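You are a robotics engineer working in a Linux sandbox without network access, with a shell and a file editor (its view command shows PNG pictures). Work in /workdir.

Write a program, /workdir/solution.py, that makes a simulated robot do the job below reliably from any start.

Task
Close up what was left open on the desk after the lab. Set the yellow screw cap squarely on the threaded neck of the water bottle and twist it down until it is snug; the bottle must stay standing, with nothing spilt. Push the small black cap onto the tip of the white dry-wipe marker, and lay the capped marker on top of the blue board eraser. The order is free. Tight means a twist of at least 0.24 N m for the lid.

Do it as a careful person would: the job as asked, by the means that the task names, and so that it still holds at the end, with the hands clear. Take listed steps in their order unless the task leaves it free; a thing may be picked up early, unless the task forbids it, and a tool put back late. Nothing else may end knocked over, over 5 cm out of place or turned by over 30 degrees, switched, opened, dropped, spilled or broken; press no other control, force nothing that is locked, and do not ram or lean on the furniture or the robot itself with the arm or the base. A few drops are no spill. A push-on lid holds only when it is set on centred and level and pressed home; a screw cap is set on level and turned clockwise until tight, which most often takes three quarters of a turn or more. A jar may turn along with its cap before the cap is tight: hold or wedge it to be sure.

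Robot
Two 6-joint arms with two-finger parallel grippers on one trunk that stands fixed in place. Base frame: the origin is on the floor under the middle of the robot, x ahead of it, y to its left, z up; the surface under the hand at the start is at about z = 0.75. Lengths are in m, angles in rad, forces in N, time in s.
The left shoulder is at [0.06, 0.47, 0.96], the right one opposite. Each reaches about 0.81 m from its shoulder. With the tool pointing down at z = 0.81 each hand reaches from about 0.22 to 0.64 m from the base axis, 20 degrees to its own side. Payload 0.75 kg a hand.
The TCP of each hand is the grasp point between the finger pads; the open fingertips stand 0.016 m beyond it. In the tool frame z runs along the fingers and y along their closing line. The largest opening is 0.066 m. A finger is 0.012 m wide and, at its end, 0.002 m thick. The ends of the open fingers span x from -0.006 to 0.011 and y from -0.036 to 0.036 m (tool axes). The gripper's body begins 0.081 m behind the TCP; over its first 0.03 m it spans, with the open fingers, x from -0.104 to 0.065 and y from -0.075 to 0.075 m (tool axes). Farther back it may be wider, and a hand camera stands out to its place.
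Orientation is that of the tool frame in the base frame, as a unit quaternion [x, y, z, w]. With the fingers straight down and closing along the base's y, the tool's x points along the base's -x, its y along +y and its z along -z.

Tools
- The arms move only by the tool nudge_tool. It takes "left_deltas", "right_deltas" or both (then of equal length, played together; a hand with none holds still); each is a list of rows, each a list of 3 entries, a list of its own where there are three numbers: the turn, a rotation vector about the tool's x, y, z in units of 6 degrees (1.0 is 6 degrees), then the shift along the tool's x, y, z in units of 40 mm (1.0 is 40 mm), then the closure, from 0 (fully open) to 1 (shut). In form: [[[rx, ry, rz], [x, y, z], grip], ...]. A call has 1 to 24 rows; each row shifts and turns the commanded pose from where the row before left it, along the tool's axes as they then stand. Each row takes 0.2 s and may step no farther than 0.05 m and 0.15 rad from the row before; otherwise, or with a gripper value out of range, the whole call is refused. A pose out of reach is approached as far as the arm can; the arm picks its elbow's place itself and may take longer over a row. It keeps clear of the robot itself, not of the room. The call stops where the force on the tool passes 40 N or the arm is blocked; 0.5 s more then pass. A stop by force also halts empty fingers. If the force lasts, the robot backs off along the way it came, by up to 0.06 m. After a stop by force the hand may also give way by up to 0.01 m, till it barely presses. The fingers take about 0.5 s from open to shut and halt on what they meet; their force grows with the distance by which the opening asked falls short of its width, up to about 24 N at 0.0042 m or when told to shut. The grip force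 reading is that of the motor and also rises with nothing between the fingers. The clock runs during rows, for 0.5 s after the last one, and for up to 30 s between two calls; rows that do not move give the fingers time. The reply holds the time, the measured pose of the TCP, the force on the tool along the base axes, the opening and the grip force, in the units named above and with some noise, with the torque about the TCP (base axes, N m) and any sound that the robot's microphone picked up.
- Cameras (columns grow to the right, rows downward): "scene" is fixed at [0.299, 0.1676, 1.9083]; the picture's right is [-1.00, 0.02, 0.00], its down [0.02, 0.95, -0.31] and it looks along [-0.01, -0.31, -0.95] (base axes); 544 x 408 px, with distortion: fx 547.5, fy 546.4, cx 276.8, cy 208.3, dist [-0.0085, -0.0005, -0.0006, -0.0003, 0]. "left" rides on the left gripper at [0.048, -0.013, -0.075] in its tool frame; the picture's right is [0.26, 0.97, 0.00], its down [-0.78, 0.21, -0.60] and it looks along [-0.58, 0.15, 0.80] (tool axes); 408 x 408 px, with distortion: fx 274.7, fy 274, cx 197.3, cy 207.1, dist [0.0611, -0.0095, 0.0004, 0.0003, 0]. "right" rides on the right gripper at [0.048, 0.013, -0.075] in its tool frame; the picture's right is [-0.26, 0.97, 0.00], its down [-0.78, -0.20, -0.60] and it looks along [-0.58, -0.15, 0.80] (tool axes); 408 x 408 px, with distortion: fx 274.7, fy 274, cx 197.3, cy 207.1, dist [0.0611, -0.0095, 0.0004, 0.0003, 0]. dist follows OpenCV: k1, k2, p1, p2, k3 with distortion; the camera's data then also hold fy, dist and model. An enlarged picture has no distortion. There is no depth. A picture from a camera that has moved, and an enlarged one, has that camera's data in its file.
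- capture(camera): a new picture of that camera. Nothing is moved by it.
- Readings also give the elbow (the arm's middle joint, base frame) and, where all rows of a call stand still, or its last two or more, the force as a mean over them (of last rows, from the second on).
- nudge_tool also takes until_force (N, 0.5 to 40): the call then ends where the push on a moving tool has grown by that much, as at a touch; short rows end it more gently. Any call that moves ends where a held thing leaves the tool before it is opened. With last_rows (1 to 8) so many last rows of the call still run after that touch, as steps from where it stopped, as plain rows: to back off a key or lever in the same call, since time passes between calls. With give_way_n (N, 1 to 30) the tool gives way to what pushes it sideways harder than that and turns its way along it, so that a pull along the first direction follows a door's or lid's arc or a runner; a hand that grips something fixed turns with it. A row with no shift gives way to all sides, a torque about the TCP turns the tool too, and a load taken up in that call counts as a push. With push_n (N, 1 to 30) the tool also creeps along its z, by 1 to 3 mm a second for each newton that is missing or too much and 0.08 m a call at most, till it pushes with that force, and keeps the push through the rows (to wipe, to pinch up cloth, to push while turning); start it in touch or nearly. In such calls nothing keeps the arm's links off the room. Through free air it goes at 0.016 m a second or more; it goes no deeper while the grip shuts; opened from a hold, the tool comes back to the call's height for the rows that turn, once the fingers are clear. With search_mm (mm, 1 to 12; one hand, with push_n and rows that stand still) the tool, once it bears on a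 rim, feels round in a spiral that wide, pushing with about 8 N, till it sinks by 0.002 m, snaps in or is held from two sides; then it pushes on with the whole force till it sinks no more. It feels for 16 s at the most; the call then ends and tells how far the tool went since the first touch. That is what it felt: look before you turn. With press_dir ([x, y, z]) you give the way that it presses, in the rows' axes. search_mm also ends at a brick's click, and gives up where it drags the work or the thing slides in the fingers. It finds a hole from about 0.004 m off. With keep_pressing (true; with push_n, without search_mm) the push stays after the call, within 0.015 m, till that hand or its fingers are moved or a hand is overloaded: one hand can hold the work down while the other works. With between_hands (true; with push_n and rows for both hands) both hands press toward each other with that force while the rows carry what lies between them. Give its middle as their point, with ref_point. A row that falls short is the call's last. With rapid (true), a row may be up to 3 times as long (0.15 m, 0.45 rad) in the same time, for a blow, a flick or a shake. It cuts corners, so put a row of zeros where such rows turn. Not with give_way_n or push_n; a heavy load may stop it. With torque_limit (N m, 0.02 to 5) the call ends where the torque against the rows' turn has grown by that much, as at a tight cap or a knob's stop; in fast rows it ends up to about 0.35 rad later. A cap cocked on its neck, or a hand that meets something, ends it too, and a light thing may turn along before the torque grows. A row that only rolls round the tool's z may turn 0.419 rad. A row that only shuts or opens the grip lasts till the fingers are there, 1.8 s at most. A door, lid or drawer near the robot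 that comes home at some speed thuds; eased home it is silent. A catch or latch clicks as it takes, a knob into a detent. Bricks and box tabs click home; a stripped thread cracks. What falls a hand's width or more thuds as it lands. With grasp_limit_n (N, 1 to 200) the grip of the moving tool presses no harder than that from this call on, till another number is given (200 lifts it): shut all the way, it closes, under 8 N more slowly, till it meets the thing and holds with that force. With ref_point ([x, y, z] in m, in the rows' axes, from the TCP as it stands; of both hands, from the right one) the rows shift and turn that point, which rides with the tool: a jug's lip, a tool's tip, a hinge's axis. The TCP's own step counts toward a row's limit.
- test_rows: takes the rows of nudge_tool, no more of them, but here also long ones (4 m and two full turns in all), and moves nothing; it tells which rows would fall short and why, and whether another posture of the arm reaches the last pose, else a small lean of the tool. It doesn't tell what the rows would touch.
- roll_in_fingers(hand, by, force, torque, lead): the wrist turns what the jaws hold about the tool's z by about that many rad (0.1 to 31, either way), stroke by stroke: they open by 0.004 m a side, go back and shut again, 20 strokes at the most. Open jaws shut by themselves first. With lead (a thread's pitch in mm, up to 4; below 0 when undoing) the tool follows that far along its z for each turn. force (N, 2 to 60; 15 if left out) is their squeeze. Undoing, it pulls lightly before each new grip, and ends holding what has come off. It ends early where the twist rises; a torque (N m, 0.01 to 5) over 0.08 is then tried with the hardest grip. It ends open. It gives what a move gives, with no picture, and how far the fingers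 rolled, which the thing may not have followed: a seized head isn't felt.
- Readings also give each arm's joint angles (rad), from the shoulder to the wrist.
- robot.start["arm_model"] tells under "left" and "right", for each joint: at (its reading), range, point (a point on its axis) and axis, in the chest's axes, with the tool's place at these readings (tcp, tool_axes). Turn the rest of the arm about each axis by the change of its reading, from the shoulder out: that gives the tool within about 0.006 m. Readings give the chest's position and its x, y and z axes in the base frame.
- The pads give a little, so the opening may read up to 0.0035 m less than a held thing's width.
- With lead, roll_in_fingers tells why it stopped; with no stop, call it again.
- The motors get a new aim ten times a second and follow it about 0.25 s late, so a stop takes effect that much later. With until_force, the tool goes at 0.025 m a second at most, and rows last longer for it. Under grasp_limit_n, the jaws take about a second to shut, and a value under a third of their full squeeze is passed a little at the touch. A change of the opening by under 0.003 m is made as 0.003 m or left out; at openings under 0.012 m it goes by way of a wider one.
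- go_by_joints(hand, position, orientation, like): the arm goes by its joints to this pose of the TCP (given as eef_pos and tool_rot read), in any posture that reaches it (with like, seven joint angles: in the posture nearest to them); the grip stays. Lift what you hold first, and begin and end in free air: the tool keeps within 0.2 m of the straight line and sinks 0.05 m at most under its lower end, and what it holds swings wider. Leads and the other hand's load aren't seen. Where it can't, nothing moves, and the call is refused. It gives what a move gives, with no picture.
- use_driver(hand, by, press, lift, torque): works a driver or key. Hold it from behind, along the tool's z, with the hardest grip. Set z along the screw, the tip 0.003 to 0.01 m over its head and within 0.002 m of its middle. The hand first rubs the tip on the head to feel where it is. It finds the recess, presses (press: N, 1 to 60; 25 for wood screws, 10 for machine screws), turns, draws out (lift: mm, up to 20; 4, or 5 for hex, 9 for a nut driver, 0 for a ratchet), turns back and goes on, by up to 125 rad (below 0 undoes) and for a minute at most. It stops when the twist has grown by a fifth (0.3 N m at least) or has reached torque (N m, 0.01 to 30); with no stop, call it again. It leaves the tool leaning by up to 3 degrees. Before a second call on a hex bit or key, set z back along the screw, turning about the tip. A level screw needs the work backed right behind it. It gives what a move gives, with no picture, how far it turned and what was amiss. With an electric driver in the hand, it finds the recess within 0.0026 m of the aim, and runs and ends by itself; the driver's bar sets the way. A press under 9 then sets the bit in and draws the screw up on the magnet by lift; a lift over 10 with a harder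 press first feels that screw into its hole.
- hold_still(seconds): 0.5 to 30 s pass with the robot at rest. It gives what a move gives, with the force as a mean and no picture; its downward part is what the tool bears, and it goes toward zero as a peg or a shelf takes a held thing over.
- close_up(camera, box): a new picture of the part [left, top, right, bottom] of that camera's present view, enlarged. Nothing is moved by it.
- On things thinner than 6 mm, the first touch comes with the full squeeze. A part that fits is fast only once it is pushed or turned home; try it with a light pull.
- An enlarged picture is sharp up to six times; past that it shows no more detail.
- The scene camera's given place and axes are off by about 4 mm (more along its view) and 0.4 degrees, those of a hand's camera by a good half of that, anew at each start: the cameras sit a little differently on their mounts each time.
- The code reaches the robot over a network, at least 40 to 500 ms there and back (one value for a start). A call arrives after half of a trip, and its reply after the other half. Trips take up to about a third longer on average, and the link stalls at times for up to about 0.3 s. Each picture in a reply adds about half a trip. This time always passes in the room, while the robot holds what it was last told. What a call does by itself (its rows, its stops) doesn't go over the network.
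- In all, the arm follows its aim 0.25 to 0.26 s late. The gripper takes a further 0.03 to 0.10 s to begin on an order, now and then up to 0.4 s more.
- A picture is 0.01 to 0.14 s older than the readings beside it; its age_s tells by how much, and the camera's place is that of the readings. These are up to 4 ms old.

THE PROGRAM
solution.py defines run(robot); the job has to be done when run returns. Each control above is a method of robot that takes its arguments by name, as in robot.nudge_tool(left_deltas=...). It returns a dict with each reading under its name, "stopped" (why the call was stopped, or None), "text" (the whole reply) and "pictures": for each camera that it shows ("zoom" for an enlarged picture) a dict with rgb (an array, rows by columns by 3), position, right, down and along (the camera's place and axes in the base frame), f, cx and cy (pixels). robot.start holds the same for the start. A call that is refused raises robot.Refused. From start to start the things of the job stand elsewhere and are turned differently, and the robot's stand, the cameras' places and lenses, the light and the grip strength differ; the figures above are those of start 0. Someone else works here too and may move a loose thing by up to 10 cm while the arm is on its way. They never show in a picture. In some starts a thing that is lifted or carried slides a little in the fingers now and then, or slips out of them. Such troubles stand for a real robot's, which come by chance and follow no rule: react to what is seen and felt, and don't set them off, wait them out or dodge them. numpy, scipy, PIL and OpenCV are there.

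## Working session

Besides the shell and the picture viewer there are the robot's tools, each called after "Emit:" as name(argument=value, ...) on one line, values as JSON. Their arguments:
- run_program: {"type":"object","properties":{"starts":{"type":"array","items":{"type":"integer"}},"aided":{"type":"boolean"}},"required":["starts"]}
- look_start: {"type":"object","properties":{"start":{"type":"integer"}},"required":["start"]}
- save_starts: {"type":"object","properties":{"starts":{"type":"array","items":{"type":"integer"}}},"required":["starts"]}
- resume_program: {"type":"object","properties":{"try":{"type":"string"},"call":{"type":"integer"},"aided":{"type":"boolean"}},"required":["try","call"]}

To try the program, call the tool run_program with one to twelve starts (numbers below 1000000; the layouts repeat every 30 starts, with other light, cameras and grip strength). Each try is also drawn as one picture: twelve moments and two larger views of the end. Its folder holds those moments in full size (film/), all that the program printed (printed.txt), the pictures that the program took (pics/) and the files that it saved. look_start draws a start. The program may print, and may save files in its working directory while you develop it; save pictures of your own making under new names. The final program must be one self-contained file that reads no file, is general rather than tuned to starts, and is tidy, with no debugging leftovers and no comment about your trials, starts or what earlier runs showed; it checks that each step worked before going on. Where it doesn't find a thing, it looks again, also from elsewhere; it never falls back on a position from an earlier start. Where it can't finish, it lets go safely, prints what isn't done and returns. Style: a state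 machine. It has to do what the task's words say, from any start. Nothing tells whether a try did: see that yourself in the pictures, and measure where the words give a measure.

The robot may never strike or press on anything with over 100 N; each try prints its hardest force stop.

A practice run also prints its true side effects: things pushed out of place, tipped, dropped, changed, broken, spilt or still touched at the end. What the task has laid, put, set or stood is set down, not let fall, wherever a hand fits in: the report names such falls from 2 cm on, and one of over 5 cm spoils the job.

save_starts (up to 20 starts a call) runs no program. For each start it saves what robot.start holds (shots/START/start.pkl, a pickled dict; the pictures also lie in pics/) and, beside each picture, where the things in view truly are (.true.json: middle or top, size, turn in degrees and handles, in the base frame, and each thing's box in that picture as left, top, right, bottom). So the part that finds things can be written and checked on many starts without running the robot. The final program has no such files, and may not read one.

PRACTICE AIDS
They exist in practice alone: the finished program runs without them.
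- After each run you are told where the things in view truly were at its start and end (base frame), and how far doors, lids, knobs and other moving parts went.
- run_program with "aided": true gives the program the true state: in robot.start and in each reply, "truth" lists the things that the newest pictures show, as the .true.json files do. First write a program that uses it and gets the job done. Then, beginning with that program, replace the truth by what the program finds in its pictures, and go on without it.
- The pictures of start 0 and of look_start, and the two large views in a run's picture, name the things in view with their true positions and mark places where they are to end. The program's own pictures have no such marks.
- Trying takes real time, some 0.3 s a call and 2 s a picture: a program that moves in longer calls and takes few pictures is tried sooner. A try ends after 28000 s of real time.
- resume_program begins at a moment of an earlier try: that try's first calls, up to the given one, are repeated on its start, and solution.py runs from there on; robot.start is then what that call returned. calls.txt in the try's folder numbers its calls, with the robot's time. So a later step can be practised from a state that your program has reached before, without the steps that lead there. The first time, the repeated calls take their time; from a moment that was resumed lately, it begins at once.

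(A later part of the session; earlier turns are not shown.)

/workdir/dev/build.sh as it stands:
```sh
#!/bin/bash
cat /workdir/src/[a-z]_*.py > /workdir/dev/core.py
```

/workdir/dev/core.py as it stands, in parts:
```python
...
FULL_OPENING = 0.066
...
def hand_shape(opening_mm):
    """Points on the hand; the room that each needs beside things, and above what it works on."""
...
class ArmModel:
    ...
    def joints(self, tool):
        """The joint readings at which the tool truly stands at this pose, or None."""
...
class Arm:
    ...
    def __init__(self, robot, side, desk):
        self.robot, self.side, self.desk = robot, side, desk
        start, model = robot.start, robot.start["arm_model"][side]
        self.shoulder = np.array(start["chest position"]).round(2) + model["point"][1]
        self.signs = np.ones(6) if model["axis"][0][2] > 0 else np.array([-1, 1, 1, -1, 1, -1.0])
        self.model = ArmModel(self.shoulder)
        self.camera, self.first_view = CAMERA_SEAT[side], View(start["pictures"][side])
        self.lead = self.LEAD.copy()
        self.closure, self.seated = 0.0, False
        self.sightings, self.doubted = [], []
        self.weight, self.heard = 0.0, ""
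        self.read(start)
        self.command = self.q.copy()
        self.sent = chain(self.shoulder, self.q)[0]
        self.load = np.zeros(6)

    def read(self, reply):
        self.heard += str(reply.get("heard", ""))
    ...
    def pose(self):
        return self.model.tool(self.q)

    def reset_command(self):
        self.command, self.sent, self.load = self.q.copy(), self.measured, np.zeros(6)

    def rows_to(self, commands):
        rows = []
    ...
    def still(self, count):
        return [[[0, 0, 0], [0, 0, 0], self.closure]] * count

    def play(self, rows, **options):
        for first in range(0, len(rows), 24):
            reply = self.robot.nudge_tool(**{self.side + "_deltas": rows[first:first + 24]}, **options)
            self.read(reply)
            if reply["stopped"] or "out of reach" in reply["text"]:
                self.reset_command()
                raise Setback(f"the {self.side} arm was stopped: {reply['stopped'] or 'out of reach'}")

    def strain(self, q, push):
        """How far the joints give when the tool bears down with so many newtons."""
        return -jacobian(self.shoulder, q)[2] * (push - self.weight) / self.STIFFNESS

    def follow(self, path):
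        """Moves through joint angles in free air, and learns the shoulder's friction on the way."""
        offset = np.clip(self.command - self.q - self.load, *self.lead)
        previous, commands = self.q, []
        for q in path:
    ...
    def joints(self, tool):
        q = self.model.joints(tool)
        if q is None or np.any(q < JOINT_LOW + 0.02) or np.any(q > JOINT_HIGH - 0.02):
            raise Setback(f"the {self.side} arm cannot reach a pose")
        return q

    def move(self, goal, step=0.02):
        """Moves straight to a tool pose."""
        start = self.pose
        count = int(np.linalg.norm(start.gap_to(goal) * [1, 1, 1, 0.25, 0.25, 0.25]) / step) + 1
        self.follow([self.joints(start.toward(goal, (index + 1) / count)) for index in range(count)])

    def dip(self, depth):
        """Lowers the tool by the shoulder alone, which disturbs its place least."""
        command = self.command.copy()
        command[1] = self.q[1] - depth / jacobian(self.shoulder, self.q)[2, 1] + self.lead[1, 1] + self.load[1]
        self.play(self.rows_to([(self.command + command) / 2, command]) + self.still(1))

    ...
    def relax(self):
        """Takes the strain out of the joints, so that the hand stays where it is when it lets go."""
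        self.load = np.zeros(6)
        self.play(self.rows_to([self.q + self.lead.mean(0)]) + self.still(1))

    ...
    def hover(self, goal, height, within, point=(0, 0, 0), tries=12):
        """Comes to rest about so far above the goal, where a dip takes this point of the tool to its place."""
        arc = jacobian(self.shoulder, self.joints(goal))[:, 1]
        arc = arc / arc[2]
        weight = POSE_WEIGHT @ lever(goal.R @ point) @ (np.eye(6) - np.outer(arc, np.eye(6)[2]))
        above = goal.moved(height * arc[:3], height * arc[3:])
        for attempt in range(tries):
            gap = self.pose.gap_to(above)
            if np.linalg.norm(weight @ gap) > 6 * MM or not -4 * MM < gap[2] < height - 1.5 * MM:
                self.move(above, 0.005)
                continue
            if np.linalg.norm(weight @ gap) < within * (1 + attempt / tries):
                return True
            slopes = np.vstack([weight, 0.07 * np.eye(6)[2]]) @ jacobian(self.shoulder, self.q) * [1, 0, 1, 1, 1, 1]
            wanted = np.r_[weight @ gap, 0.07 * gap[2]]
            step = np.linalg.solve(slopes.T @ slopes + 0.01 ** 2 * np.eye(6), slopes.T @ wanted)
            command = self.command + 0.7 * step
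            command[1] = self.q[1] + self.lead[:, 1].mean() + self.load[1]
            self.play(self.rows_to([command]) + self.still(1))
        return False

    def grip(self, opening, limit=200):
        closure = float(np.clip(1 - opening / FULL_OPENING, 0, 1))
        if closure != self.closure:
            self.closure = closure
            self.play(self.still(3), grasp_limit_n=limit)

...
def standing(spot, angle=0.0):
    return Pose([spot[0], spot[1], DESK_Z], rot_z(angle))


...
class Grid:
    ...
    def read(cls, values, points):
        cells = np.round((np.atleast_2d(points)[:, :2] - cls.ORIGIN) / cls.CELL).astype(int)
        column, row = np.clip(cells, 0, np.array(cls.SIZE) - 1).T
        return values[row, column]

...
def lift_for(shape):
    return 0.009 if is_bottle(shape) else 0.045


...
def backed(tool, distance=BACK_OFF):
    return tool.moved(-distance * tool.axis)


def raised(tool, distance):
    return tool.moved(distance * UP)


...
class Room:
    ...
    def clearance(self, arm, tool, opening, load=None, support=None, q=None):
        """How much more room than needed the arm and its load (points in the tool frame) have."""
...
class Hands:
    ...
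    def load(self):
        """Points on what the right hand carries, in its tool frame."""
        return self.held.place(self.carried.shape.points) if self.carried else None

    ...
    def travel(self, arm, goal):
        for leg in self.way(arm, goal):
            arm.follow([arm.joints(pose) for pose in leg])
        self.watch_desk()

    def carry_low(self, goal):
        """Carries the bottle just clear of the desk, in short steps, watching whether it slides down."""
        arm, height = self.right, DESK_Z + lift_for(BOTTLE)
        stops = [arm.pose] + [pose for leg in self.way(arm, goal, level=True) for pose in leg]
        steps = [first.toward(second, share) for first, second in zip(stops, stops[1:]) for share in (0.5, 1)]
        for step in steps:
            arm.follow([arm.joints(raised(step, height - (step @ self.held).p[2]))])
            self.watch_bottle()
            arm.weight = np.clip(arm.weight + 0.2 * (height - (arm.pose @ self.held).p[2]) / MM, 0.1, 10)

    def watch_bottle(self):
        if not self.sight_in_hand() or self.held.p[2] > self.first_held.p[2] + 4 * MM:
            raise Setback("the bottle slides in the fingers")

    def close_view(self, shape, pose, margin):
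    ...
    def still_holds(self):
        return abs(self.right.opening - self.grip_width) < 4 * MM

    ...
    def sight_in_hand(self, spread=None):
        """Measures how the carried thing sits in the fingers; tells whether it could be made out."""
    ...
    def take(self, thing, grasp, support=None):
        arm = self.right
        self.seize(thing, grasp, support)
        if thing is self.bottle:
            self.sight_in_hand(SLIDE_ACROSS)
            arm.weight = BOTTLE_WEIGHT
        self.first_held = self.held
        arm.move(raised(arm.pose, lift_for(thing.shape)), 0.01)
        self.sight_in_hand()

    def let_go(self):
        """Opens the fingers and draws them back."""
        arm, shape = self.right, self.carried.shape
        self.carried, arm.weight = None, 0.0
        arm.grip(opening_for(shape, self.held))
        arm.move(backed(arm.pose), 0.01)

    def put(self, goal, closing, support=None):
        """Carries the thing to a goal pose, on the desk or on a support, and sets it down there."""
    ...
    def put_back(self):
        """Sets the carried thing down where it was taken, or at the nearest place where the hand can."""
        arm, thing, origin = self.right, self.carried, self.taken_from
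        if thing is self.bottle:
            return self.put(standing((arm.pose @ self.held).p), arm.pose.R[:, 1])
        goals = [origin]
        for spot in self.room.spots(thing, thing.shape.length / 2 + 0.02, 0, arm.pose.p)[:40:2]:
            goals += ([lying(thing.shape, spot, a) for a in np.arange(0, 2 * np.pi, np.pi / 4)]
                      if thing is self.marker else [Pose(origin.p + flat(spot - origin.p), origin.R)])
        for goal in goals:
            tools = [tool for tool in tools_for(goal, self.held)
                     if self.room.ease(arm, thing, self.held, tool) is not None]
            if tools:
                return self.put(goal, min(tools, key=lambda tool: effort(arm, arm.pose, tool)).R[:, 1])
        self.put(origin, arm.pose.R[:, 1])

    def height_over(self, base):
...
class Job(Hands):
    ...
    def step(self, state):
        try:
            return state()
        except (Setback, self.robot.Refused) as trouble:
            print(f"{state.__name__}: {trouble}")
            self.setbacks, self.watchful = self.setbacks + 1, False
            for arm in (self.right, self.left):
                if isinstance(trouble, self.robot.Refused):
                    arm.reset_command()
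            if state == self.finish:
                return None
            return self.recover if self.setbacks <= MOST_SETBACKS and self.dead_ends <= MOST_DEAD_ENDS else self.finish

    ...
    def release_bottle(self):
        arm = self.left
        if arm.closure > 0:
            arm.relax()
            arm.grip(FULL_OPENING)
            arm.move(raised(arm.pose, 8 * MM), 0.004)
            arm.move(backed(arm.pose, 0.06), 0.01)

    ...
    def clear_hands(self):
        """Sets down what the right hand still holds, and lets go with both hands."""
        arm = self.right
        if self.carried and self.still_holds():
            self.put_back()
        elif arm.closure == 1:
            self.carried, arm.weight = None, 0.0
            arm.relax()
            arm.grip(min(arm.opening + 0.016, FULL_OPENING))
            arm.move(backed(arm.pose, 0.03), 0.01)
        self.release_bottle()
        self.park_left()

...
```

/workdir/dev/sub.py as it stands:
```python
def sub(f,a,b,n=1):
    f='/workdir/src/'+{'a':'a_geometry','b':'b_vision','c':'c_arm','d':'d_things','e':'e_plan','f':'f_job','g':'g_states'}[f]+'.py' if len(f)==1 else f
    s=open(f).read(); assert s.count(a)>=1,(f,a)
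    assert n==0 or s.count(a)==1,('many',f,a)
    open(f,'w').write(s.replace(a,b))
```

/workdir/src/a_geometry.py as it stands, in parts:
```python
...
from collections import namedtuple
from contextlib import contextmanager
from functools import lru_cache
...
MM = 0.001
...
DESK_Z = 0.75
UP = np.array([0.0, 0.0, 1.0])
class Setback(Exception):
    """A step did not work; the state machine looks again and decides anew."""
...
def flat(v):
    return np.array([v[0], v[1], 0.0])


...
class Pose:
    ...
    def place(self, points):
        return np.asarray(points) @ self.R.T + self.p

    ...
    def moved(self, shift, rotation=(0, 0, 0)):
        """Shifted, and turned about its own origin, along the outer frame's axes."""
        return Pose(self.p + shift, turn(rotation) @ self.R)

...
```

```bash
cd /workdir; cat src/d_things.py; cat src/header.txt
```

```text
# -------------------------------------------------------------------- things

def between(low, high):
    return lambda points, eye: (points[:, 2] >= low * MM - 1e-6) & (points[:, 2] <= high * MM + 1e-6)


def facing(points, eye):
    return points[:, :2] @ unit(eye[:2]) > -2 * MM


def beside_clip(points, eye):
    """The part of the marker cap's outline that its clip, which lies along y, never covers."""
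    on_rim = np.abs(points[:, 2] - 17 * MM) > 15 * MM
    return points[:, 1] < np.where(on_rim, 8.5 * MM, 4.5 * MM)


def box(x, y, low, high):
    return np.array([[a * x, b * y, z] for a in (-1, 1) for b in (-1, 1) for z in (low, high)]) * MM


class Shape:
    """A thing's bulk, as (radius, z) pairs in millimetres, and the parts whose outlines show.

    With `stretch` it is not round but drawn out along x by so much to either side.
    `core` holds points that always show in the thing's own colour.
    """

    def __init__(self, profile, parts, stretch=0, core=None):
        self.radii, self.heights = np.array(profile, float).T * MM
        self.parts, self.stretch = parts, stretch * MM
        self.radius, self.length = self.radii[0], self.heights[-1]
        levels = np.linspace(0, self.length, int(self.length / 0.012) + 2)
        self.points = np.vstack([ring(np.interp(z, self.heights, self.radii), z, 12) for z in levels])
        self.core = np.outer(np.linspace(0.15, 0.8, 12) * self.length, UP) if core is None else core
        if stretch:
            self.points = box(stretch + profile[0][0], profile[0][0], 0, profile[-1][1])

    def gap(self, points):
        """The distance of points, in the thing's own frame, from its bulk; below 0 inside."""
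        x, y, z = np.abs(points[:, 0]), np.abs(points[:, 1]), points[:, 2]
        across = np.maximum(x - self.stretch, y) if self.stretch else np.hypot(x, y)
        return corner_gap(across - np.interp(z, self.heights, self.radii), np.maximum(-z, z - self.length))


def corner_gap(a, b):
    return np.hypot(np.maximum(a, 0), np.maximum(b, 0)) + np.minimum(np.maximum(a, b), 0)


NECK_TOP, LID_SEAT = 0.213, 0.204
NIB_TOP, NOSE_TOP, CAP_SEAT = 0.123, 0.111, 0.1
LID_BODY, CAP_BODY = turned((15.7, 0), (15.35, 11.2), (14, 12.7)), turned((9.5, 0), (9.5, 34))
COLLAR = Outline(turned((15.4, 198.2), (16, 199.2), (15.4, 200.2)), yellow_edge, 0.12, facing)
BARREL = [Outline(turned((8, 0), (8.5, 3), (8.5, 21)), white_edge, 0.15, between(0, 20)),
          Outline(turned((8.7, 20), (8.7, 83)), white_edge, 0.15, between(21, 82)),
          Border(8.7, 83, -1, black_edge, 0.2)]
NOSE = [Border(8.6, 92, 1, black_edge, 0.2), Outline(turned((8.5, 92), (8.5, 100)), white_edge, 0.15, between(93, 99)),
        Outline(turned((6, 101), (5.5, 113)), white_edge, 0.15, between(103, 112))]

LID = Shape([(15.7, 0), (15.7, 13)], [Outline(LID_BODY, yellow_edge, 0.12)])
CAP = Shape([(9.5, 0), (11, 8), (11, 34)], [Outline(CAP_BODY, black_edge, 0.12, beside_clip)])
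BOTTLE = Shape([(32, 0), (32, 125), (27, 147), (14, 186), (16, 199), (14, 202), (14, 213)], [COLLAR],
               core=COLLAR.body)
CLOSED_BOTTLE = Shape([(32, 0), (32, 125), (27, 147), (14, 186), (16, 199), (16, 218)],
                      [Outline(LID_BODY + LID_SEAT * UP, yellow_edge, 0.12, between(208, 220)), COLLAR],
                      core=turned((8, 216)))
MARKER = Shape([(8.5, 0), (8.5, 99), (5.6, 101), (5.6, 113), (2.5, 123)], BARREL + NOSE)
CAPPED_MARKER = Shape([(8.5, 0), (8.5, 99), (11, 108), (11, 134)],
                      BARREL + NOSE[:1] + [Outline(CAP_BODY + CAP_SEAT * UP, black_edge, 0.12, between(103, 135))])
ERASER = Shape([(22.5, 0), (22.5, 28)],
               [Outline(np.vstack([box(54, 21.5, 0, 25), box(51, 19, 25, 28)]), black_edge, 0.15)],
               stretch=32.5, core=np.vstack([box(x, 13, 26, 26) for x in (15, 30, 45)]))


class Thing:
    """A thing of the job; its pose has the origin in its foot and z along its axis."""

    def __init__(self, name, shape, colour, least_merit):
        self.name, self.shape, self.colour, self.least_merit = name, shape, colour, least_merit
        self.pose, self.alarms = None, 0

    def find(self, views, *shapes):
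        """Takes the pose and the shape that match the views best; the pose is None if none does."""
        matches = [(self.least_merit, self.shape, None)]
        for shape in shapes or [self.shape]:
            for score, guess in guesses(shape, views) + [(0.6, self.pose)] * (self.pose is not None):
                fit = fit_resting(views, shape, guess, 5 * MM)
                matches.append((score * fit.agreed, shape, fit.pose))
        _, self.shape, self.pose = max(matches, key=lambda match: match[0])

    def gap(self, points):
        return self.shape.gap(self.pose.local(points))

    def share_in(self, view):
        """The share of its outline that a view shows."""
        edges = np.vstack([part.edges(view, self.pose)[0] for part in self.shape.parts])
        return view.shows(self.pose.place(edges)).mean()

    def bareness(self, view):
        """The share of the thing's place at which the view shows bare wood instead."""
        points = self.pose.place(self.shape.core)
        colours = view.colours(points)
        return np.mean(view.shows(points) & is_wood(colours[None])[0] & (self.colour(colours, view.wood) < 0.2))

    def is_gone(self, view):
        return self.bareness(view) > (0.4 if self.shape is ERASER else 0.97)

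    @property
    def middle(self):
        return self.pose.place(UP * self.shape.length / 2)

    @property
    def upright(self):
        return self.pose.axis[2] > 0.9

    @property
    def lies(self):
        return abs(self.pose.axis[2]) < 0.9


def without(view, things):
    """The view, with these things marked as hiding what lies behind them."""
    view = copy.copy(view)
    for thing in things:
        view.hide(thing.pose.place(thing.shape.points), 2)
    return view


def standing(spot, angle=0.0):
    return Pose([spot[0], spot[1], DESK_Z], rot_z(angle))


def lying(shape, spot, angle, level=DESK_Z):
    """The pose on its side, with the middle over `spot` and the axis toward `angle`."""
    middle = np.array([spot[0], spot[1], level + shape.radius])
    return Pose(middle - heading(angle) * shape.length / 2, frame(heading(angle), UP))


def reversed_pose(shape, pose):
    """The pose that fills the same place with the ends changed over."""
    return pose @ Pose(UP * shape.length, rot_y(np.pi))


def fit_resting(views, shape, guess, search):
    """Fits a thing that may have been shifted and turned on what it rests on."""
    middle = guess.place(UP * shape.length / 2)
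    round_top = abs(guess.axis[2]) > 0.9 and not shape.stretch

    def pose_of(x):
        return Pose(middle + [x[0], x[1], 0], rot_z(x[2])) @ Pose(guess.p - middle, guess.R)

    return fit_outline(views, shape.parts, pose_of, np.array([search, search, 1e-4 if round_top else 0.1]), search)


# ------------------------------------------------------------ finding things

def is_yellow(rgb, wood):
    r, g, b = channels(rgb)
    return ((g - (r + b) / 2 - 2 * np.maximum(g - r, 0)) / (r + 20) - 0.025) / 0.06


def is_blue(rgb, wood):
    return (-redness(rgb) - 0.08) / 0.08


def is_black(rgb, wood):
    return (0.55 - channels(rgb).max(0) / wood[0]) / 0.15


def is_white(rgb, wood):
    return (whiteness(rgb) - whiteness(wood) - 0.25) / 0.2


class Grid:
    """A grid over the part of the desk that the right hand works on."""

    CELL, ORIGIN, SIZE = 2 * MM, np.array([0.14, -0.56]), (290, 360)
    TO_METRES = np.array([[CELL, 0, ORIGIN[0]], [0, CELL, ORIGIN[1]], [0, 0, 1]])

    @classmethod
    def votes(cls, views, colour, z):
        """For each cell at this height, the share of the views that see the colour there."""
        total, weight = 0.0, 0.2
        for view in views:
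            layers = np.dstack([np.clip(colour(view.rgb, view.wood), 0, 1) * ~view.hidden, ~view.hidden])
            seen = cv2.warpPerspective(layers.astype(np.float32), view.homography(z) @ cls.TO_METRES, cls.SIZE,
                                       flags=cv2.INTER_LINEAR | cv2.WARP_INVERSE_MAP)
            total, weight = total + seen[..., 0], weight + seen[..., 1]
        return total / weight

    @classmethod
    def read(cls, values, points):
        cells = np.round((np.atleast_2d(points)[:, :2] - cls.ORIGIN) / cls.CELL).astype(int)
        column, row = np.clip(cells, 0, np.array(cls.SIZE) - 1).T
        return values[row, column]

    @classmethod
    def points(cls, z):
        """The cells' middles, row by row."""
        x, y = np.meshgrid(np.arange(cls.SIZE[0]), np.arange(cls.SIZE[1]))
        return np.stack([x.ravel(), y.ravel(), np.zeros(x.size)], -1) * cls.CELL + np.r_[cls.ORIGIN, z]

    @classmethod
    def peaks(cls, votes, length, width, hole=0, count=3):
        """The best places and angles for a patch of this size (mm); round if it has no length."""
        span = int(max(length, width) / 2 * MM / cls.CELL) + 8
        x, y = np.meshgrid(*[np.arange(-span, span + 1) * cls.CELL / MM] * 2)
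        angles = np.arange(0, np.pi, np.pi / 24) if length else [0.0]
        scores = []
        for a in angles:
            u, v = np.abs(x * np.cos(a) + y * np.sin(a)), np.abs(y * np.cos(a) - x * np.sin(a))
            out = np.maximum(u - length / 2, v - width / 2) if length else np.hypot(x, y) - width / 2
            inside, around = (out < 0) & (np.hypot(x, y) >= hole / 2), (out > 4) & (out < 11)
            scores.append(cv2.filter2D(votes, -1, inside / inside.sum() - around / around.sum()))
        best, which = np.max(scores, 0), np.argmax(scores, 0)
        for _ in range(count):
            row, column = np.unravel_index(best.argmax(), best.shape)
            if best[row, column] < 0.15:
                return
            yield best[row, column], cls.ORIGIN + cls.CELL * np.array([column, row]), angles[which[row, column]]
            cv2.circle(best, (int(column), int(row)), span, 0, -1)


def coverage(views, colour, points):
    """The share of the points' images that have the colour."""
    shares = [np.clip(colour(view.colours(points), view.wood), 0, 1)[view.shows(points)] for view in views]
    return np.concatenate(shares).sum() / max(1, sum(map(len, shares)))


def darkness(views, marker, z):
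    """How much darker than its barrel a marker's side looks at this place along its axis."""
    contrasts = []
    for view in views:
        side = 8 * MM * unit(flat(marker.local(view.pose.p)))
        spot = marker.place([rot_z(a) @ side + (z + d) * UP for a in (-0.5, 0, 0.5) for d in (-MM, 0, MM)])
        barrel = marker.place(np.outer(np.linspace(0.01, 0.078, 12), UP) + side)
        if view.shows(spot).all():
            bright = np.max(lightness(view.colours(barrel))[view.shows(barrel)], initial=lightness(view.wood))
            contrasts.append(bright - np.median(lightness(view.colours(spot))))
    return np.mean(contrasts) if contrasts else 0.0


def shows_band(view, marker):
    return view.shows(marker.place(turned((8.7, 76), (8.7, 99)))).all()


def band_contrast(views, marker):
    """How well a marker's black band, with white to both sides, is where this pose has it."""
    band, *beside = (darkness(views, marker, z) for z in (0.0875, 0.079, 0.096))
    return band - max(beside)


def guesses(shape, views):
    """Poses at which the views show the colour of a thing with this shape in its size, each with a score."""
    length, width = shape.length / MM, 2 * shape.radius / MM

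    def peaks(colour, height, *patch):
        return Grid.peaks(Grid.votes(views, colour, DESK_Z + height * MM), *patch)

    def upright(*sought):
        return [(score, standing(spot, angle)) for score, spot, angle in peaks(*sought)]

    if shape is ERASER:
        return upright(is_blue, 22, 106, 43)
    if shape is BOTTLE:
        return upright(is_yellow, 199, 0, 33, 25)
    if shape is CLOSED_BOTTLE:
        return upright(is_yellow, 211, 0, 32)
    if shape in (LID, CAP):
        colour = is_yellow if shape is LID else is_black
        return upright(colour, length / 2, 0, width) + [
            (score, lying(shape, spot, angle)) for score, spot, angle in peaks(colour, width / 2, length, width)]
    found = upright(is_white, 100, 0, width) if shape is MARKER else upright(is_black, 122, 0, 19)
    for level in (DESK_Z, DESK_Z + ERASER.length):
        for score, spot, angle in peaks(is_white, (level - DESK_Z) / MM + width / 2, 83, width):
            for way in (angle, angle + np.pi):
                pose = lying(shape, spot + heading(way)[:2] * (shape.length / 2 - 0.0415), way, level)
                band = max(band_contrast(views, pose.moved(slip * MM * pose.axis)) for slip in (-4, -2, 0, 2, 4))
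                found.append((score * np.clip(0.3 + band, 0.2, 1), pose))
    return found


def end_on(shape, pose, eye):
    """How squarely an eye looks at a thing's top (1) or at its foot (-1)."""
    return unit(pose.local(eye) - UP * shape.length / 2)[2]


def by_mouth(view, shape, pose):
    """The cap's pose with its foot at the mouth, which shows as a dark hollow within a brighter rim."""
    squareness, radius = end_on(shape, pose, view.pose.p), shape.radius / MM
    z = shape.length / MM * (squareness > 0)
    inside, rim = (pose.place(turned(*[(r, z) for r in radii]))
                   for radii in (np.linspace(0.3, 1, 3) * (radius - 4.7), [radius - 1.5]))
    if abs(squareness) < 0.4 or view.shows(inside).mean() < 0.7:
        return pose
    inside, rim = (np.log(view.colours(points)[view.shows(points), 1] + 5) for points in (inside, rim))
    hollow = np.median(rim) + np.median(inside) - 2 * np.percentile(inside, 5) > 0.5
    return reversed_pose(shape, pose) if hollow == (squareness > 0) else pose


def by_clip(view, cap):
    """An upright cap's pose with y toward the clip, whose end stands out and looks like the cap's top."""
    top, *around = (np.log(view.colours(cap.place(turned(circle))) + 15)
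                    for circle in ((6, 34), (10.4, 32.3), (11, 32.3)))
    change = np.array(around) - np.median(top, 0)
    unlike = np.sum(np.linalg.norm(change, axis=-1) + 4 * np.abs(change[..., 0] - change[..., 2]), 0)
    unlike = unlike + np.roll(unlike, 1) + np.roll(unlike, -1)
    return Pose(cap.p, frame(cap.axis, cap.R @ ring(1, 0)[np.argmin(unlike)]))
"""Caps the marker and lays it on the eraser, and screws the cap onto the water bottle.

The desk's wood grain is mapped with the scene camera and tells each hand camera where it truly is.
Things are found by colour and measured by fitting their outlines. The right hand stands the marker
up, sets its cap on, presses it home and lays the marker on the eraser. It then brings the bottle
within reach of the left hand, which steadies it while the screw cap is turned tight, and carries it back.

`Job` is the state machine. A step that fails raises `Setback`; the hands then let go safely, all
things are looked for anew, and the next step is chosen from what is seen.
"""
```

```bash
cd /workdir/dev; ls ../runs | tail -30; grep -v "^      \(fit\|look\|settle\|hover\|bare\)" ../runs/032_start76/out.txt | cut -c1-200 | tail -75
```

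```text
028_start0
028_start14
028_start2
028_start21
028_start3
028_start6
029_start0
029_start14
030_start102
030_start103
031_start21
031_start32
031_start33
031_start35
031_start38
031_start39
031_start6
031_start67
032_start41
032_start45
032_start47
032_start48
032_start50
032_start52
032_start54
032_start76
032_start79
032_start83
033_start0
034_start0
      found eraser [ 315.43 -192.11  764.  ] tilt 0.0 az 0
      found screw cap [ 240.77 -308.17  756.5 ] tilt 0.0 az 0
      found marker [ 325.43 -177.13  786.5 ] tilt 90.0 az 53
      found marker cap None
== shift_bottle call 350 t 587.2 real 667
      grip 371 0.0263 33.4
      in hand True moved [0.2  0.51 0.  ] [-0. -0. -0.] middle [ 441.19 -234.07  856.51] tilt 0.4 az -45
      truth bottle [0.442, -0.236, 0.857] yaw 26.0 tilt 0 [0.75, 0.963] 
      in hand True moved [-0.02 -0.02  0.17] [-0. -0. -0.] middle [ 438.84 -236.32  861.91] tilt 1.0 az 19
      truth bottle [0.44, -0.238, 0.862] yaw 27.0 tilt 1 [0.755, 0.969] 
      in hand True moved [-0.02 -0.02  0.08] [-0. -0.  0.] middle [ 438.86 -236.32  861.84] tilt 1.0 az 19
      truth bottle [0.44, -0.238, 0.863] yaw 27.0 tilt 1 [0.756, 0.97] 
      in hand True moved [-0.03 -0.01  0.1 ] [-0. -0. -0.] middle [ 437.37 -228.01  865.42] tilt 1.1 az 28
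      truth bottle [0.438, -0.23, 0.866] yaw 27.0 tilt 1 [0.758, 0.973] 
      in hand True moved [-0.03 -0.01  0.13] [-0. -0. -0.] middle [ 435.65 -216.54  864.72] tilt 1.1 az 32
      truth bottle [0.436, -0.219, 0.865] yaw 27.0 tilt 1 [0.758, 0.972] 
      in hand True moved [-0.03 -0.01  0.14] [-0. -0.  0.] middle [ 433.75 -205.21  864.23] tilt 1.2 az 34
      truth bottle [0.435, -0.206, 0.865] yaw 27.0 tilt 1 [0.758, 0.972] 
      in hand True moved [-0.03 -0.01  0.07] [-0. -0.  0.] middle [ 435.44 -192.73  864.16] tilt 0.5 az 23
      truth bottle [0.436, -0.194, 0.865] yaw 27.0 tilt 1 [0.758, 0.972] 
      in hand True moved [-0.02 -0.02  0.05] [-0. -0.  0.] middle [ 433.33 -183.38  865.13] tilt 0.6 az 27
      truth bottle [0.434, -0.185, 0.866] yaw 27.0 tilt 1 [0.759, 0.973] 
      in hand True moved [-0.03 -0.01  0.16] [-0. -0. -0.] middle [ 431.85 -172.03  864.74] tilt 0.6 az 30
      truth bottle [0.432, -0.174, 0.866] yaw 27.0 tilt 1 [0.759, 0.973] 
      in hand True moved [-0.03 -0.02  0.07] [-0. -0.  0.] middle [ 430.77 -160.7   865.24] tilt 0.6 az 31
      truth bottle [0.431, -0.163, 0.866] yaw 27.0 tilt 1 [0.759, 0.973] 
      in hand True moved [-0.02 -0.02  0.02] [-0. -0.  0.] middle [ 429.88 -151.37  864.4 ] tilt 0.7 az 42
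      truth bottle [0.43, -0.153, 0.865] yaw 27.0 tilt 1 [0.758, 0.972] 
      in hand True moved [-0.03 -0.01  0.14] [-0. -0.  0.] middle [ 430.01 -140.53  864.82] tilt 0.3 az 31
      truth bottle [0.43, -0.142, 0.866] yaw 27.0 tilt 0 [0.759, 0.973] 
      in hand True moved [-0.03 -0.01  0.07] [-0. -0.  0.] middle [ 429.55 -129.86  865.04] tilt 0.3 az 28
      truth bottle [0.429, -0.132, 0.866] yaw 27.0 tilt 0 [0.759, 0.973] 
      in hand True moved [-0.03 -0.    0.12] [-0. -0.  0.] middle [ 430.48 -127.74  864.37] tilt 0.1 az -138
      truth bottle [0.43, -0.13, 0.865] yaw 27.0 tilt 1 [0.758, 0.972] 
      truth bottle [0.427, -0.132, 0.856] yaw 27.0 tilt 0 [0.75, 0.963] 
      believed [ 427.59 -128.42  856.5 ]
== steady_bottle call 416 t 672.4 real 757
      grip 441 0.0514 31.9
== set_lid_on call 443 t 717.5 real 801
      grip 457 0.0304 32.6
      in hand True moved [0.18 0.22 2.88] [-0.02  0.49  0.  ] middle [ 241.79 -309.49  801.06] tilt 0.8 az 164
      truth screw cap [0.241, -0.312, 0.8] yaw -48.0 tilt 1 [0.793, 0.806] 
      ! 461 stopped in row 8 (right hand): the held thing left the tool; the commanded pose is now the measured one ['heard: thud', 'stopped in row 8 (right hand): the held thing left the tool; the co
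set_lid_on: the right arm was stopped: stopped in row 8 (right hand): the held thing left the tool; the commanded pose is now the measured one
== recover call 461 t 749.9 real 845
== survey call 471 t 772.2 real 865
      platform 0.18167823370663244
      found bottle [ 428.78 -131.38  856.5 ] tilt 0.0 az 0
      found eraser [ 314.46 -191.6   764.  ] tilt 0.0 az 0
      found screw cap [ 379.63 -151.92  765.7 ] tilt 90.0 az 40
      found marker [ 332.72 -182.48  786.5 ] tilt 90.0 az 52
      found marker cap None
decide: there is no room to go on
== recover call 482 t 795.4 real 893
== survey call 482 t 795.4 real 893
      platform 0.18173832885142494
      found bottle [ 428.86 -131.38  856.5 ] tilt 0.0 az 0
      found eraser [ 314.44 -191.64  764.  ] tilt 0.0 az 0
      found screw cap [ 379.47 -151.93  765.7 ] tilt 90.0 az 39
      found marker [ 332.68 -182.5   786.5 ] tilt 90.0 az 52
      found marker cap None
decide: there is no room to go on
== recover call 492 t 821.3 real 919
== survey call 492 t 821.3 real 919
      platform 0.18171789715181813
      found bottle [ 428.75 -131.16  856.5 ] tilt 0.0 az 0
      found eraser [ 314.42 -191.61  764.  ] tilt 0.0 az 0
      found screw cap [ 379.28 -152.18  765.7 ] tilt 90.0 az 40
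      found marker [ 332.73 -182.5   786.5 ] tilt 90.0 az 52
      found marker cap None
decide: there is no room to go on
== finish call 502 t 847.2 real 946
Not done: the bottle's cap is not tight
Not done: the bottle is not back in its place
== end call 503 t 858.1 real 949
```

```bash
cd /workdir/dev; cat t_cmd.py; cat sm.py; cat trk.py
```

```text
import sys,pickle,glob
from h import *
run,lo,hi=sys.argv[1],int(sys.argv[2]),int(sys.argv[3]); side=sys.argv[4] if len(sys.argv)>4 else 'right'
L=pickle.load(open(glob.glob(f'/workdir/runs/{run}*/log.pkl')[0],'rb'))
class R: start=L[0][2]
A=Arm(R,side,None); sent=A.sent
for i in range(1,hi+1):
    n,k,r=L[i]
    if n!='nudge_tool': continue
    for rot,sh,g in k.get(side+'_deltas') or []:
        sent=sent@Pose(np.array(sh)*0.04,turn(np.array(rot)*6*DEG))
    A.read(r)
    if r['stopped'] or 'out of reach' in r['text']: sent=A.measured
    if i>=lo:
        qc=joints_for(A.shoulder,sent)
        print(i,'z %.1f cmd z %.1f'%(A.measured.p[2]*1e3,sent.p[2]*1e3),'q',A.q.round(3).tolist(),'cmd-q',((qc-A.q)*1e3).round(0),'F',r[side+'_force'])
import glob,sys,re,pickle
for d in sorted(glob.glob(f'/workdir/runs/{sys.argv[1]}*'),key=lambda d:int(d.split('start')[1])):
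    L=open(d+'/out.txt').read().split('\n'); out=[]; last=''
    for l in L:
        m=re.match(r'== (\w+) call (\d+)',l)
        if m:
            if m[1] not in('start','recover'): out.append(f'{m[1]}@{m[2]}')
        elif l and not l.startswith(' ') or l.startswith('  File') : out.append('['+l.strip()[:110]+']')
        elif l.strip().startswith('!') and 'snap' not in l: out.append('{'+l.strip()[:90]+'}')
        elif l.strip().startswith('bare') and 'eraser 0.[12]' not in l and not re.search(r'eraser 0\.[12]',l): out.append('<'+l.strip()+'>')
    print('##',d.split('/')[-1],' '.join(out))
import sys,pickle,glob,numpy as np
run,name,lo,hi=sys.argv[1],sys.argv[2],int(sys.argv[3]),int(sys.argv[4])
L=pickle.load(open(glob.glob(f'/workdir/runs/{run}*/log.pkl')[0],'rb')); last=None; t=0
for i in range(lo,min(hi+1,len(L))):
    n,k,r=L[i]; t=r.get('time',t)
    if r.get('pictures'):
        T={x['name']:x for x in r.get('truth',[])}
        s=[(m,T[m]['centre'],T[m]['yaw'],T[m]['tilt']) for m in name.split(',') if m in T]
        if s and s!=last: print(i,t,s); last=s
```

```bash
cd /workdir/dev; grep -v "^      \(fit\|look\|bare\)" ../runs/032_start45/out.txt | cut -c1-180 | awk '/== shift_bottle/{f=1} f' | head -70
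```

```text
== shift_bottle call 188 t 238.9 real 290
      settle True in 2 203 err [-0.19 -0.01 -0.67] [ 0.09  0.07 -0.02] F [2.7, -0.5, 6.6] T [-0.1, 0.31, 0.05] w 0.0456
      grip 204 0.0267 33.3
      in hand True moved [0.67 0.81 0.  ] [-0. -0. -0.] middle [ 308.06 -332.86  856.5 ] tilt 0.1 az -45
      truth bottle [0.31, -0.337, 0.857] yaw -135.0 tilt 0 [0.75, 0.963] 
      in hand False moved [0. 0. 0.] [0. 0. 0.] middle [ 307.98 -333.26  867.6 ] tilt 0.5 az -147
      truth bottle [0.314, -0.335, 0.857] yaw -135.0 tilt 1 [0.75, 0.964] 
      in hand False moved [0. 0. 0.] [0. 0. 0.] middle [ 307.98 -333.26  867.6 ] tilt 0.5 az -147
      truth bottle [0.314, -0.335, 0.857] yaw -135.0 tilt 1 [0.75, 0.964] 
shift_bottle: the bottle slides in the fingers
== recover call 208 t 263.7 real 316
      in hand False moved [0. 0. 0.] [0. 0. 0.] middle [ 309.45 -331.93  867.93] tilt 0.4 az -125
      truth bottle [0.315, -0.334, 0.857] yaw -135.0 tilt 1 [0.749, 0.965] 
      hover False in 12 223 err [ 3.01  1.7  10.8 ] [ 0.93 -1.95  0.17] F [3.8, 1.3, 19.7] T [-0.04, 0.41, 0.02] w 0.0251
      ! 227 None ["right hand out of reach, approached as far as the arm can: row 1 (row 1: the arm can't take that pose from this posture; short by 0.0 m and 0.052 rad)"]
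recover: the right arm was stopped: out of reach
== recover call 227 t 289.1 real 349
== survey call 227 t 289.1 real 349
      platform 0.18131084788565383
      found bottle [ 312.85 -333.24  856.5 ] tilt 0.0 az 0
      found eraser [ 429.96 -211.41  764.  ] tilt 0.0 az 0
      found screw cap [ 240.24 -307.77  756.5 ] tilt 0.0 az 0
      found marker [ 415.24 -215.07  786.5 ] tilt 90.0 az -160
      found marker cap None
== shift_bottle call 241 t 318.7 real 384
      settle True in 4 257 err [ 0.04  0.21 -0.53] [0.03 0.47 0.15] F [-5.2, -3.1, -0.5] T [-0.08, 0.33, -0.02] w 0.0456
      grip 258 0.0267 32.7
      in hand True moved [-0.34  0.76  0.  ] [-0. -0. -0.] middle [ 311.93 -331.88  856.5 ] tilt 0.2 az -45
      truth bottle [0.314, -0.337, 0.857] yaw -135.0 tilt 0 [0.75, 0.963] 
      in hand True moved [-0.02 -0.03 -0.88] [-0. -0.  0.] middle [ 313.37 -330.9   857.45] tilt 1.5 az -145
      truth bottle [0.314, -0.337, 0.857] yaw -135.0 tilt 0 [0.75, 0.963] 
      in hand True moved [-0.03 -0.01  0.14] [-0.  0. -0.] middle [ 313.4  -330.88  857.31] tilt 1.5 az -145
      truth bottle [0.314, -0.337, 0.857] yaw -135.0 tilt 0 [0.75, 0.963] 
      in hand True moved [-0.06  0.1  -2.38] [0. 0. 0.] middle [ 316.64 -320.98  860.18] tilt 3.0 az -156
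      truth bottle [0.314, -0.331, 0.858] yaw -135.0 tilt 3 [0.749, 0.966] 
      in hand False moved [0. 0. 0.] [0. 0. 0.] middle [ 313.96 -311.11  860.27] tilt 3.5 az -153
      truth bottle [0.313, -0.326, 0.858] yaw -134.0 tilt 6 [0.748, 0.969] 
shift_bottle: the bottle slides in the fingers
== recover call 266 t 345.8 real 414
      in hand False moved [0. 0. 0.] [0. 0. 0.] middle [ 322.72 -305.83  860.14] tilt 2.4 az -152
      truth bottle [0.319, -0.323, 0.859] yaw -134.0 tilt 8 [0.747, 0.97] 
      hover False in 12 281 err [ 2.25 -0.01  1.98] [ 1.71 -3.45  0.2 ] F [-8.7, -8.3, 10.9] T [-0.07, -0.5, -0.01] w 0.0273
      truth bottle [0.319, -0.332, 0.857] yaw -134.0 tilt 1 [0.75, 0.964] 
      believed [ 333.42 -302.62  856.5 ]
== survey call 287 t 372.5 real 452
      platform 0.18119456946128443
      found bottle [ 317.65 -328.34  856.5 ] tilt 0.0 az 0
      found eraser [ 429.99 -211.38  764.  ] tilt 0.0 az 0
      found screw cap [ 240.09 -307.64  756.5 ] tilt 0.0 az 0
      found marker [ 415.31 -215.13  786.5 ] tilt 90.0 az -160
      found marker cap None
== shift_bottle call 299 t 398.8 real 485
      settle True in 9 320 err [1.02 0.08 0.25] [-0.16  0.38  0.12] F [2.2, -0.4, 1.4] T [0.14, -0.23, -0.04] w 0.0459
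      grip 321 0.026 33.1
      in hand True moved [-0.16  0.69  0.  ] [-0. -0.  0.] middle [ 318.2  -327.91  856.5 ] tilt 0.1 az 120
      truth bottle [0.32, -0.332, 0.857] yaw -134.0 tilt 0 [0.75, 0.963] 
      in hand True moved [-0.04 -0.   -0.42] [-0.  0.  0.] middle [ 319.62 -327.2   857.02] tilt 0.9 az -160
      truth bottle [0.32, -0.332, 0.856] yaw -134.0 tilt 0 [0.75, 0.963] 
      in hand True moved [-0.04 -0.    0.06] [-0.  0. -0.] middle [ 319.65 -327.19  856.96] tilt 0.9 az -160
      truth bottle [0.32, -0.332, 0.857] yaw -134.0 tilt 0 [0.75, 0.963] 
      in hand True moved [-0.06  0.11 -0.87] [0. 0. 0.] middle [ 319.37 -317.77  858.24] tilt 2.1 az -158
      truth bottle [0.319, -0.327, 0.857] yaw -132.0 tilt 2 [0.749, 0.966] 
      in hand True moved [-0.09  0.19 -0.3 ] [0. 0. 0.] middle [ 318.09 -308.82  858.96] tilt 2.6 az -163
      truth bottle [0.318, -0.321, 0.858] yaw -130.0 tilt 4 [0.748, 0.967] 
      in hand False moved [0. 0. 0.] [0. 0. 0.] middle [ 313.22 -296.31  854.99] tilt 1.9 az -159
      truth bottle [0.315, -0.313, 0.859] yaw -129.0 tilt 8 [0.747, 0.97] 
shift_bottle: the bottle slides in the fingers
== recover call 331 t 432.0 real 521
      in hand False moved [0. 0. 0.] [0. 0. 0.] middle [ 317.55 -296.45  855.42] tilt 1.3 az -165
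      truth bottle [0.318, -0.312, 0.859] yaw -129.0 tilt 8 [0.747, 0.97] 
```

```bash
cd /workdir/dev; cat > t_w.py <<'E'
import sys,pickle,glob
for d in sorted(glob.glob('/workdir/runs/0[23]*/log.pkl')):
    L=pickle.load(open(d,'rb'))
    for i,(n,k,r) in enumerate(L):
        if r.get('stopped') or 'out of reach' in r.get('text',''):
            print(d.split('/')[-2],i,str(r['stopped'])[:90],r['right_width'],[x[2].get('right_width') for x in L[i+1:i+3]])
E
python t_w.py 2>&1 | tail -30
```

```text
020_start0 242 stopped in row 5 (right hand): the held thing left the tool; the commanded pose is now the 0.0 [0.0, 0.016]
024_start5 76 stopped in row 3 (right hand): the force on the tool passed its limit at 40 N (the reading 0.0303 [0.0303, 0.0466]
024_start6 79 stopped in row 2 (right hand): the force on the tool passed its limit at 40 N (the reading 0.0306 [0.0306, 0.0465]
032_start45 227 None 0.0456 [0.0456, 0.0456]
032_start76 461 stopped in row 8 (right hand): the held thing left the tool; the commanded pose is now the 0.0 [0.0, 0.016]
```

```bash
cd /workdir/dev; grep -v "^      \(fit\|look\|bare\)" ../runs/032_start79/out.txt | cut -c1-170 | awk '/== set_cap_on/{f=1} f' | grep -v "hover True" | head -60
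```

```text
== set_cap_on call 91 t 116.6 real 148
      settle True in 2 104 err [-0.37 -0.04 -0.39] [ 0.05  0.16 -0.1 ] F [-4.4, -4.5, 3.8] T [0.22, -0.31, 0.03] w 0.0378
      grip 105 0.0179 27.6
      in hand True moved [0.66 0.21 1.44] [ 0.08 -2.01  0.  ] middle [ 378.85 -130.01  811.71] tilt 1.9 az -76
      truth marker cap [0.383, -0.128, 0.81] yaw -48.0 tilt 0 [0.793, 0.827] 
      in hand True moved [ 1.64 -0.1   0.29] [0.18 1.59 0.  ] middle [ 492.05 -320.08  904.91] tilt 1.2 az 26
      truth marker cap [0.496, -0.319, 0.902] yaw -139.0 tilt 1 [0.885, 0.919] 
      in hand True moved [0.39 0.08 0.1 ] [0.17 1.22 0.  ] middle [ 492.52 -319.89  903.8 ] tilt 1.1 az 21
      truth marker cap [0.497, -0.319, 0.901] yaw -139.0 tilt 3 [0.883, 0.918] 
      in hand True moved [-0.01  0.03 -0.06] [ 0.14  0.62 -0.  ] middle [ 492.78 -319.53  904.29] tilt 0.3 az 36
      truth marker cap [0.497, -0.319, 0.901] yaw -139.0 tilt 2 [0.884, 0.919] 
      hover False in 12 218 err [ 1.1  -0.24  6.51] [ 0.17 -0.91 -0.13] F [5.7, 1.5, 0.5] T [-0.09, 0.39, 0.01] w 0.0176
      in hand True moved [-0.03  0.01 -0.07] [ 0.12  0.6  -0.  ] middle [ 491.69 -318.78  904.26] tilt 0.4 az 51
      truth marker cap [0.496, -0.318, 0.901] yaw -139.0 tilt 2 [0.884, 0.918] 
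      hover False in 12 247 err [ 1.65 -0.98  6.06] [ 0.12 -0.82  0.05] F [6.2, 1.8, -1.8] T [0.25, -0.35, -0.06] w 0.0176
set_cap_on: the marker cap did not go onto the marker
== recover call 264 t 292.8 real 370
recover: the marker cap has slipped out of the fingers
== recover call 266 t 295.6 real 375
      ! 269 None ['heard: thud']
== survey call 269 t 299.8 real 381
      platform 0.1785617467936571
      found bottle [ 250.38 -226.34  856.5 ] tilt 0.0 az 0
      found eraser [ 450.65 -160.39  764.  ] tilt 0.0 az 0
      found screw cap [ 237.66 -314.23  756.5 ] tilt 0.0 az 0
      found marker [ 308.57 -292.22  758.5 ] tilt 90.0 az 117
      found marker cap None
decide: the marker cap was not found
== recover call 291 t 353.9 real 476
== survey call 291 t 353.9 real 476
      platform 0.17849587692507407
      found bottle [ 250.4  -226.08  856.5 ] tilt 0.0 az 0
      found eraser [ 450.67 -160.39  764.  ] tilt 0.0 az 0
      found screw cap [ 237.74 -314.2   756.5 ] tilt 0.0 az 0
      found marker [ 308.52 -292.23  758.5 ] tilt 90.0 az 117
      found marker cap None
decide: the marker cap was not found
== recover call 312 t 409.6 real 569
== survey call 312 t 409.6 real 569
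      platform 0.17849222373582221
      found bottle [ 250.28 -226.28  856.5 ] tilt 0.0 az 0
      found eraser [ 450.66 -160.37  764.  ] tilt 0.0 az 0
      found screw cap [ 237.78 -314.19  756.5 ] tilt 0.0 az 0
      found marker [ 308.49 -292.24  758.5 ] tilt 90.0 az 117
      found marker cap None
decide: the marker cap was not found
== finish call 333 t 464.6 real 654
Not done: the marker's cap is not pressed home
Not done: the marker does not lie on the eraser
Not done: the bottle's cap is not tight
== end call 334 t 469.7 real 659
```

```bash
cd /workdir/dev; sed -n 1,14p ../src/a_geometry.py; cat sub.py; cp -r ../src ../src_bak_034; cat > ed1.py <<'E'
from sub import sub
# arm
sub('c','''    def reset_command(self):
        self.command, self.sent, self.load = self.q.copy(), self.measured, np.zeros(6)

''','')
sub('c','''            if reply["stopped"] or "out of reach" in reply["text"]:
                self.reset_command()
                raise Setback(f"the {self.side} arm was stopped: {reply['stopped'] or 'out of reach'}")
''','''            if reply["stopped"] or "out of reach" in reply["text"]:
                self.start_afresh(reply)
                raise Setback(f"the {self.side} arm was stopped: {reply['stopped'] or 'out of reach'}")

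    def start_afresh(self, reply):
        """Makes the place where the arm stands its commanded one, as the robot does by itself after a stop."""
        if not reply["stopped"]:
            position, orientation, like = (reply[self.side + key] for key in ("_eef_pos", "_tool_rot", "_joint angles"))
            with suppress(self.robot.Refused):
                self.read(self.robot.go_by_joints(hand=self.side, position=position, orientation=orientation, like=like))
        self.command, self.sent, self.load = self.q.copy(), self.measured, np.zeros(6)
''')
sub('c','''        self.load = np.zeros(6)
        self.play(self.rows_to([self.q + self.lead.mean(0)]) + self.still(1))
''','''        self.load = self.strain(self.q, 0)
        self.play(self.rows_to([self.q + self.lead.mean(0) + self.load]) + self.still(1))
''')
sub('c','''            command[1] = self.q[1] + self.lead[:, 1].mean() + self.load[1]
            self.play(self.rows_to([command]) + self.still(1))
        return False
''','''            command[1] = self.q[1] + self.lead[:, 1].mean() + self.load[1]
            self.play(self.rows_to([command]) + self.still(1))
        self.relax()
        return False
''')
sub('a','from contextlib import contextmanager','from contextlib import contextmanager, suppress')
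sub('g','''            for arm in (self.right, self.left):
                if isinstance(trouble, self.robot.Refused):
                    arm.reset_command()
''','')
# bottle carry
sub('f','''        for step in steps:
            arm.follow([arm.joints(raised(step, height - (step @ self.held).p[2]))])
            self.watch_bottle()
            arm.weight = np.clip(arm.weight + 0.2 * (height - (arm.pose @ self.held).p[2]) / MM, 0.1, 10)

    def watch_bottle(self):
        if not self.sight_in_hand() or self.held.p[2] > self.first_held.p[2] + 4 * MM:
            raise Setback("the bottle slides in the fingers")
''','''        for step in stops[:1] + steps:
            for _ in range(4):
                arm.follow([arm.joints(raised(step, height - (step @ self.held).p[2]))])
                if not self.sight_in_hand() or abs(self.held.p[2] - self.first_held.p[2]) > 4 * MM:
                    raise Setback("the bottle slides in the fingers")
                sag = height - (arm.pose @ self.held).p[2]
                arm.weight = np.clip(arm.weight + 0.2 * sag / MM, 0.1, 10)
                if sag < 5 * MM:
                    break
            else:
                raise Setback("the bottle does not come clear of the desk")
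''')
sub('g','''        self.watch_bottle()
''','')
sub('f','''        arm.move(raised(arm.pose, lift_for(thing.shape)), 0.01)
        self.sight_in_hand()
''','''        arm.move(raised(arm.pose, lift_for(thing.shape)), 0.01)
        if not self.sight_in_hand() and thing is self.bottle:
            raise Setback("the bottle slides in the fingers")
''')
sub('f','''        arm, thing, origin = self.right, self.carried, self.taken_from
        if thing is self.bottle:
            return self.put(standing((arm.pose @ self.held).p), arm.pose.R[:, 1])
        goals = [origin]
        for spot in self.room.spots(thing, thing.shape.length / 2 + 0.02, 0, arm.pose.p)[:40:2]:
''','''        arm, thing, origin = self.right, self.carried, self.taken_from
        self.draw_clear(UP)
        goals, spots = [origin], self.room.spots(thing, thing.shape.length / 2 + 0.02, 0, arm.pose.p)[:40:2]
        for spot in spots:
''')
sub('f','''        self.put(origin, arm.pose.R[:, 1])
''','''        lowest = arm.pose.place(np.vstack([self.load(), hand_shape(round(arm.opening / MM))[0]]))[:, 2].min()
        middle = (arm.pose @ self.held).place(UP * thing.shape.length / 2)
        self.travel(arm, arm.pose.moved(flat([*spots, origin.p][0] - middle) + UP * (DESK_Z + 0.012 - lowest)))
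        return self.set_down_here()

    def set_down_here(self):
        """Lowers the carried thing as it hangs, in short steps that end on the desk, and lets go."""
        arm = self.right
        for _ in range(4):
            arm.dip(5 * MM)
        arm.weight = 0.0
        arm.relax()
        self.let_go()

    def draw_clear(self, direction):
        """Draws the right hand a little that way if it or its load is close to anything."""
        arm = self.right
        if self.room.clearance(arm, arm.pose, arm.opening, self.load(), q=arm.q) < 0:
            with suppress(Setback):
                arm.move(arm.pose.moved(0.03 * direction), 0.008)
''')
sub('g','''        if self.carried and self.still_holds():
            self.put_back()
        elif arm.closure == 1:
            self.carried, arm.weight = None, 0.0
            arm.relax()
            arm.grip(min(arm.opening + 0.016, FULL_OPENING))
            arm.move(backed(arm.pose, 0.03), 0.01)
        self.release_bottle()
''','''        if self.carried and arm.opening > self.grip_width / 2:
            self.grip_width = arm.opening
            if self.carried is self.bottle:
                self.set_down_here()
            else:
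                self.put_back()
        elif arm.closure == 1:
            self.carried, arm.weight = None, 0.0
            arm.relax()
            arm.grip(min(arm.opening + 0.016, FULL_OPENING))
            with suppress(Setback):
                arm.move(backed(arm.pose, 0.03), 0.01)
        else:
            self.draw_clear(-arm.pose.axis)
        self.release_bottle()
''')
E
python ed1.py; bash build.sh; python lint.py
```

```text
import copy
from collections import namedtuple
from contextlib import contextmanager
from functools import lru_cache

import cv2
import numpy as np
from scipy.optimize import least_squares
from scipy.spatial import cKDTree
from scipy.spatial.transform import Rotation

MM = 0.001
DEG = np.pi / 180
DESK_Z = 0.75
def sub(f,a,b,n=1):
    f='/workdir/src/'+{'a':'a_geometry','b':'b_vision','c':'c_arm','d':'d_things','e':'e_plan','f':'f_job','g':'g_states'}[f]+'.py' if len(f)==1 else f
    s=open(f).read(); assert s.count(a)>=1,(f,a)
    assert n==0 or s.count(a)==1,('many',f,a)
    open(f,'w').write(s.replace(a,b))
once: ['__matmul__']
never read: []
beside_clip {'eye'}
is_yellow {'wood'}
is_blue {'wood'}
c_arm.py 175                 self.read(self.robot.go_by_joints(hand=self.side, position=position, orientation=orientation, like=like))
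```

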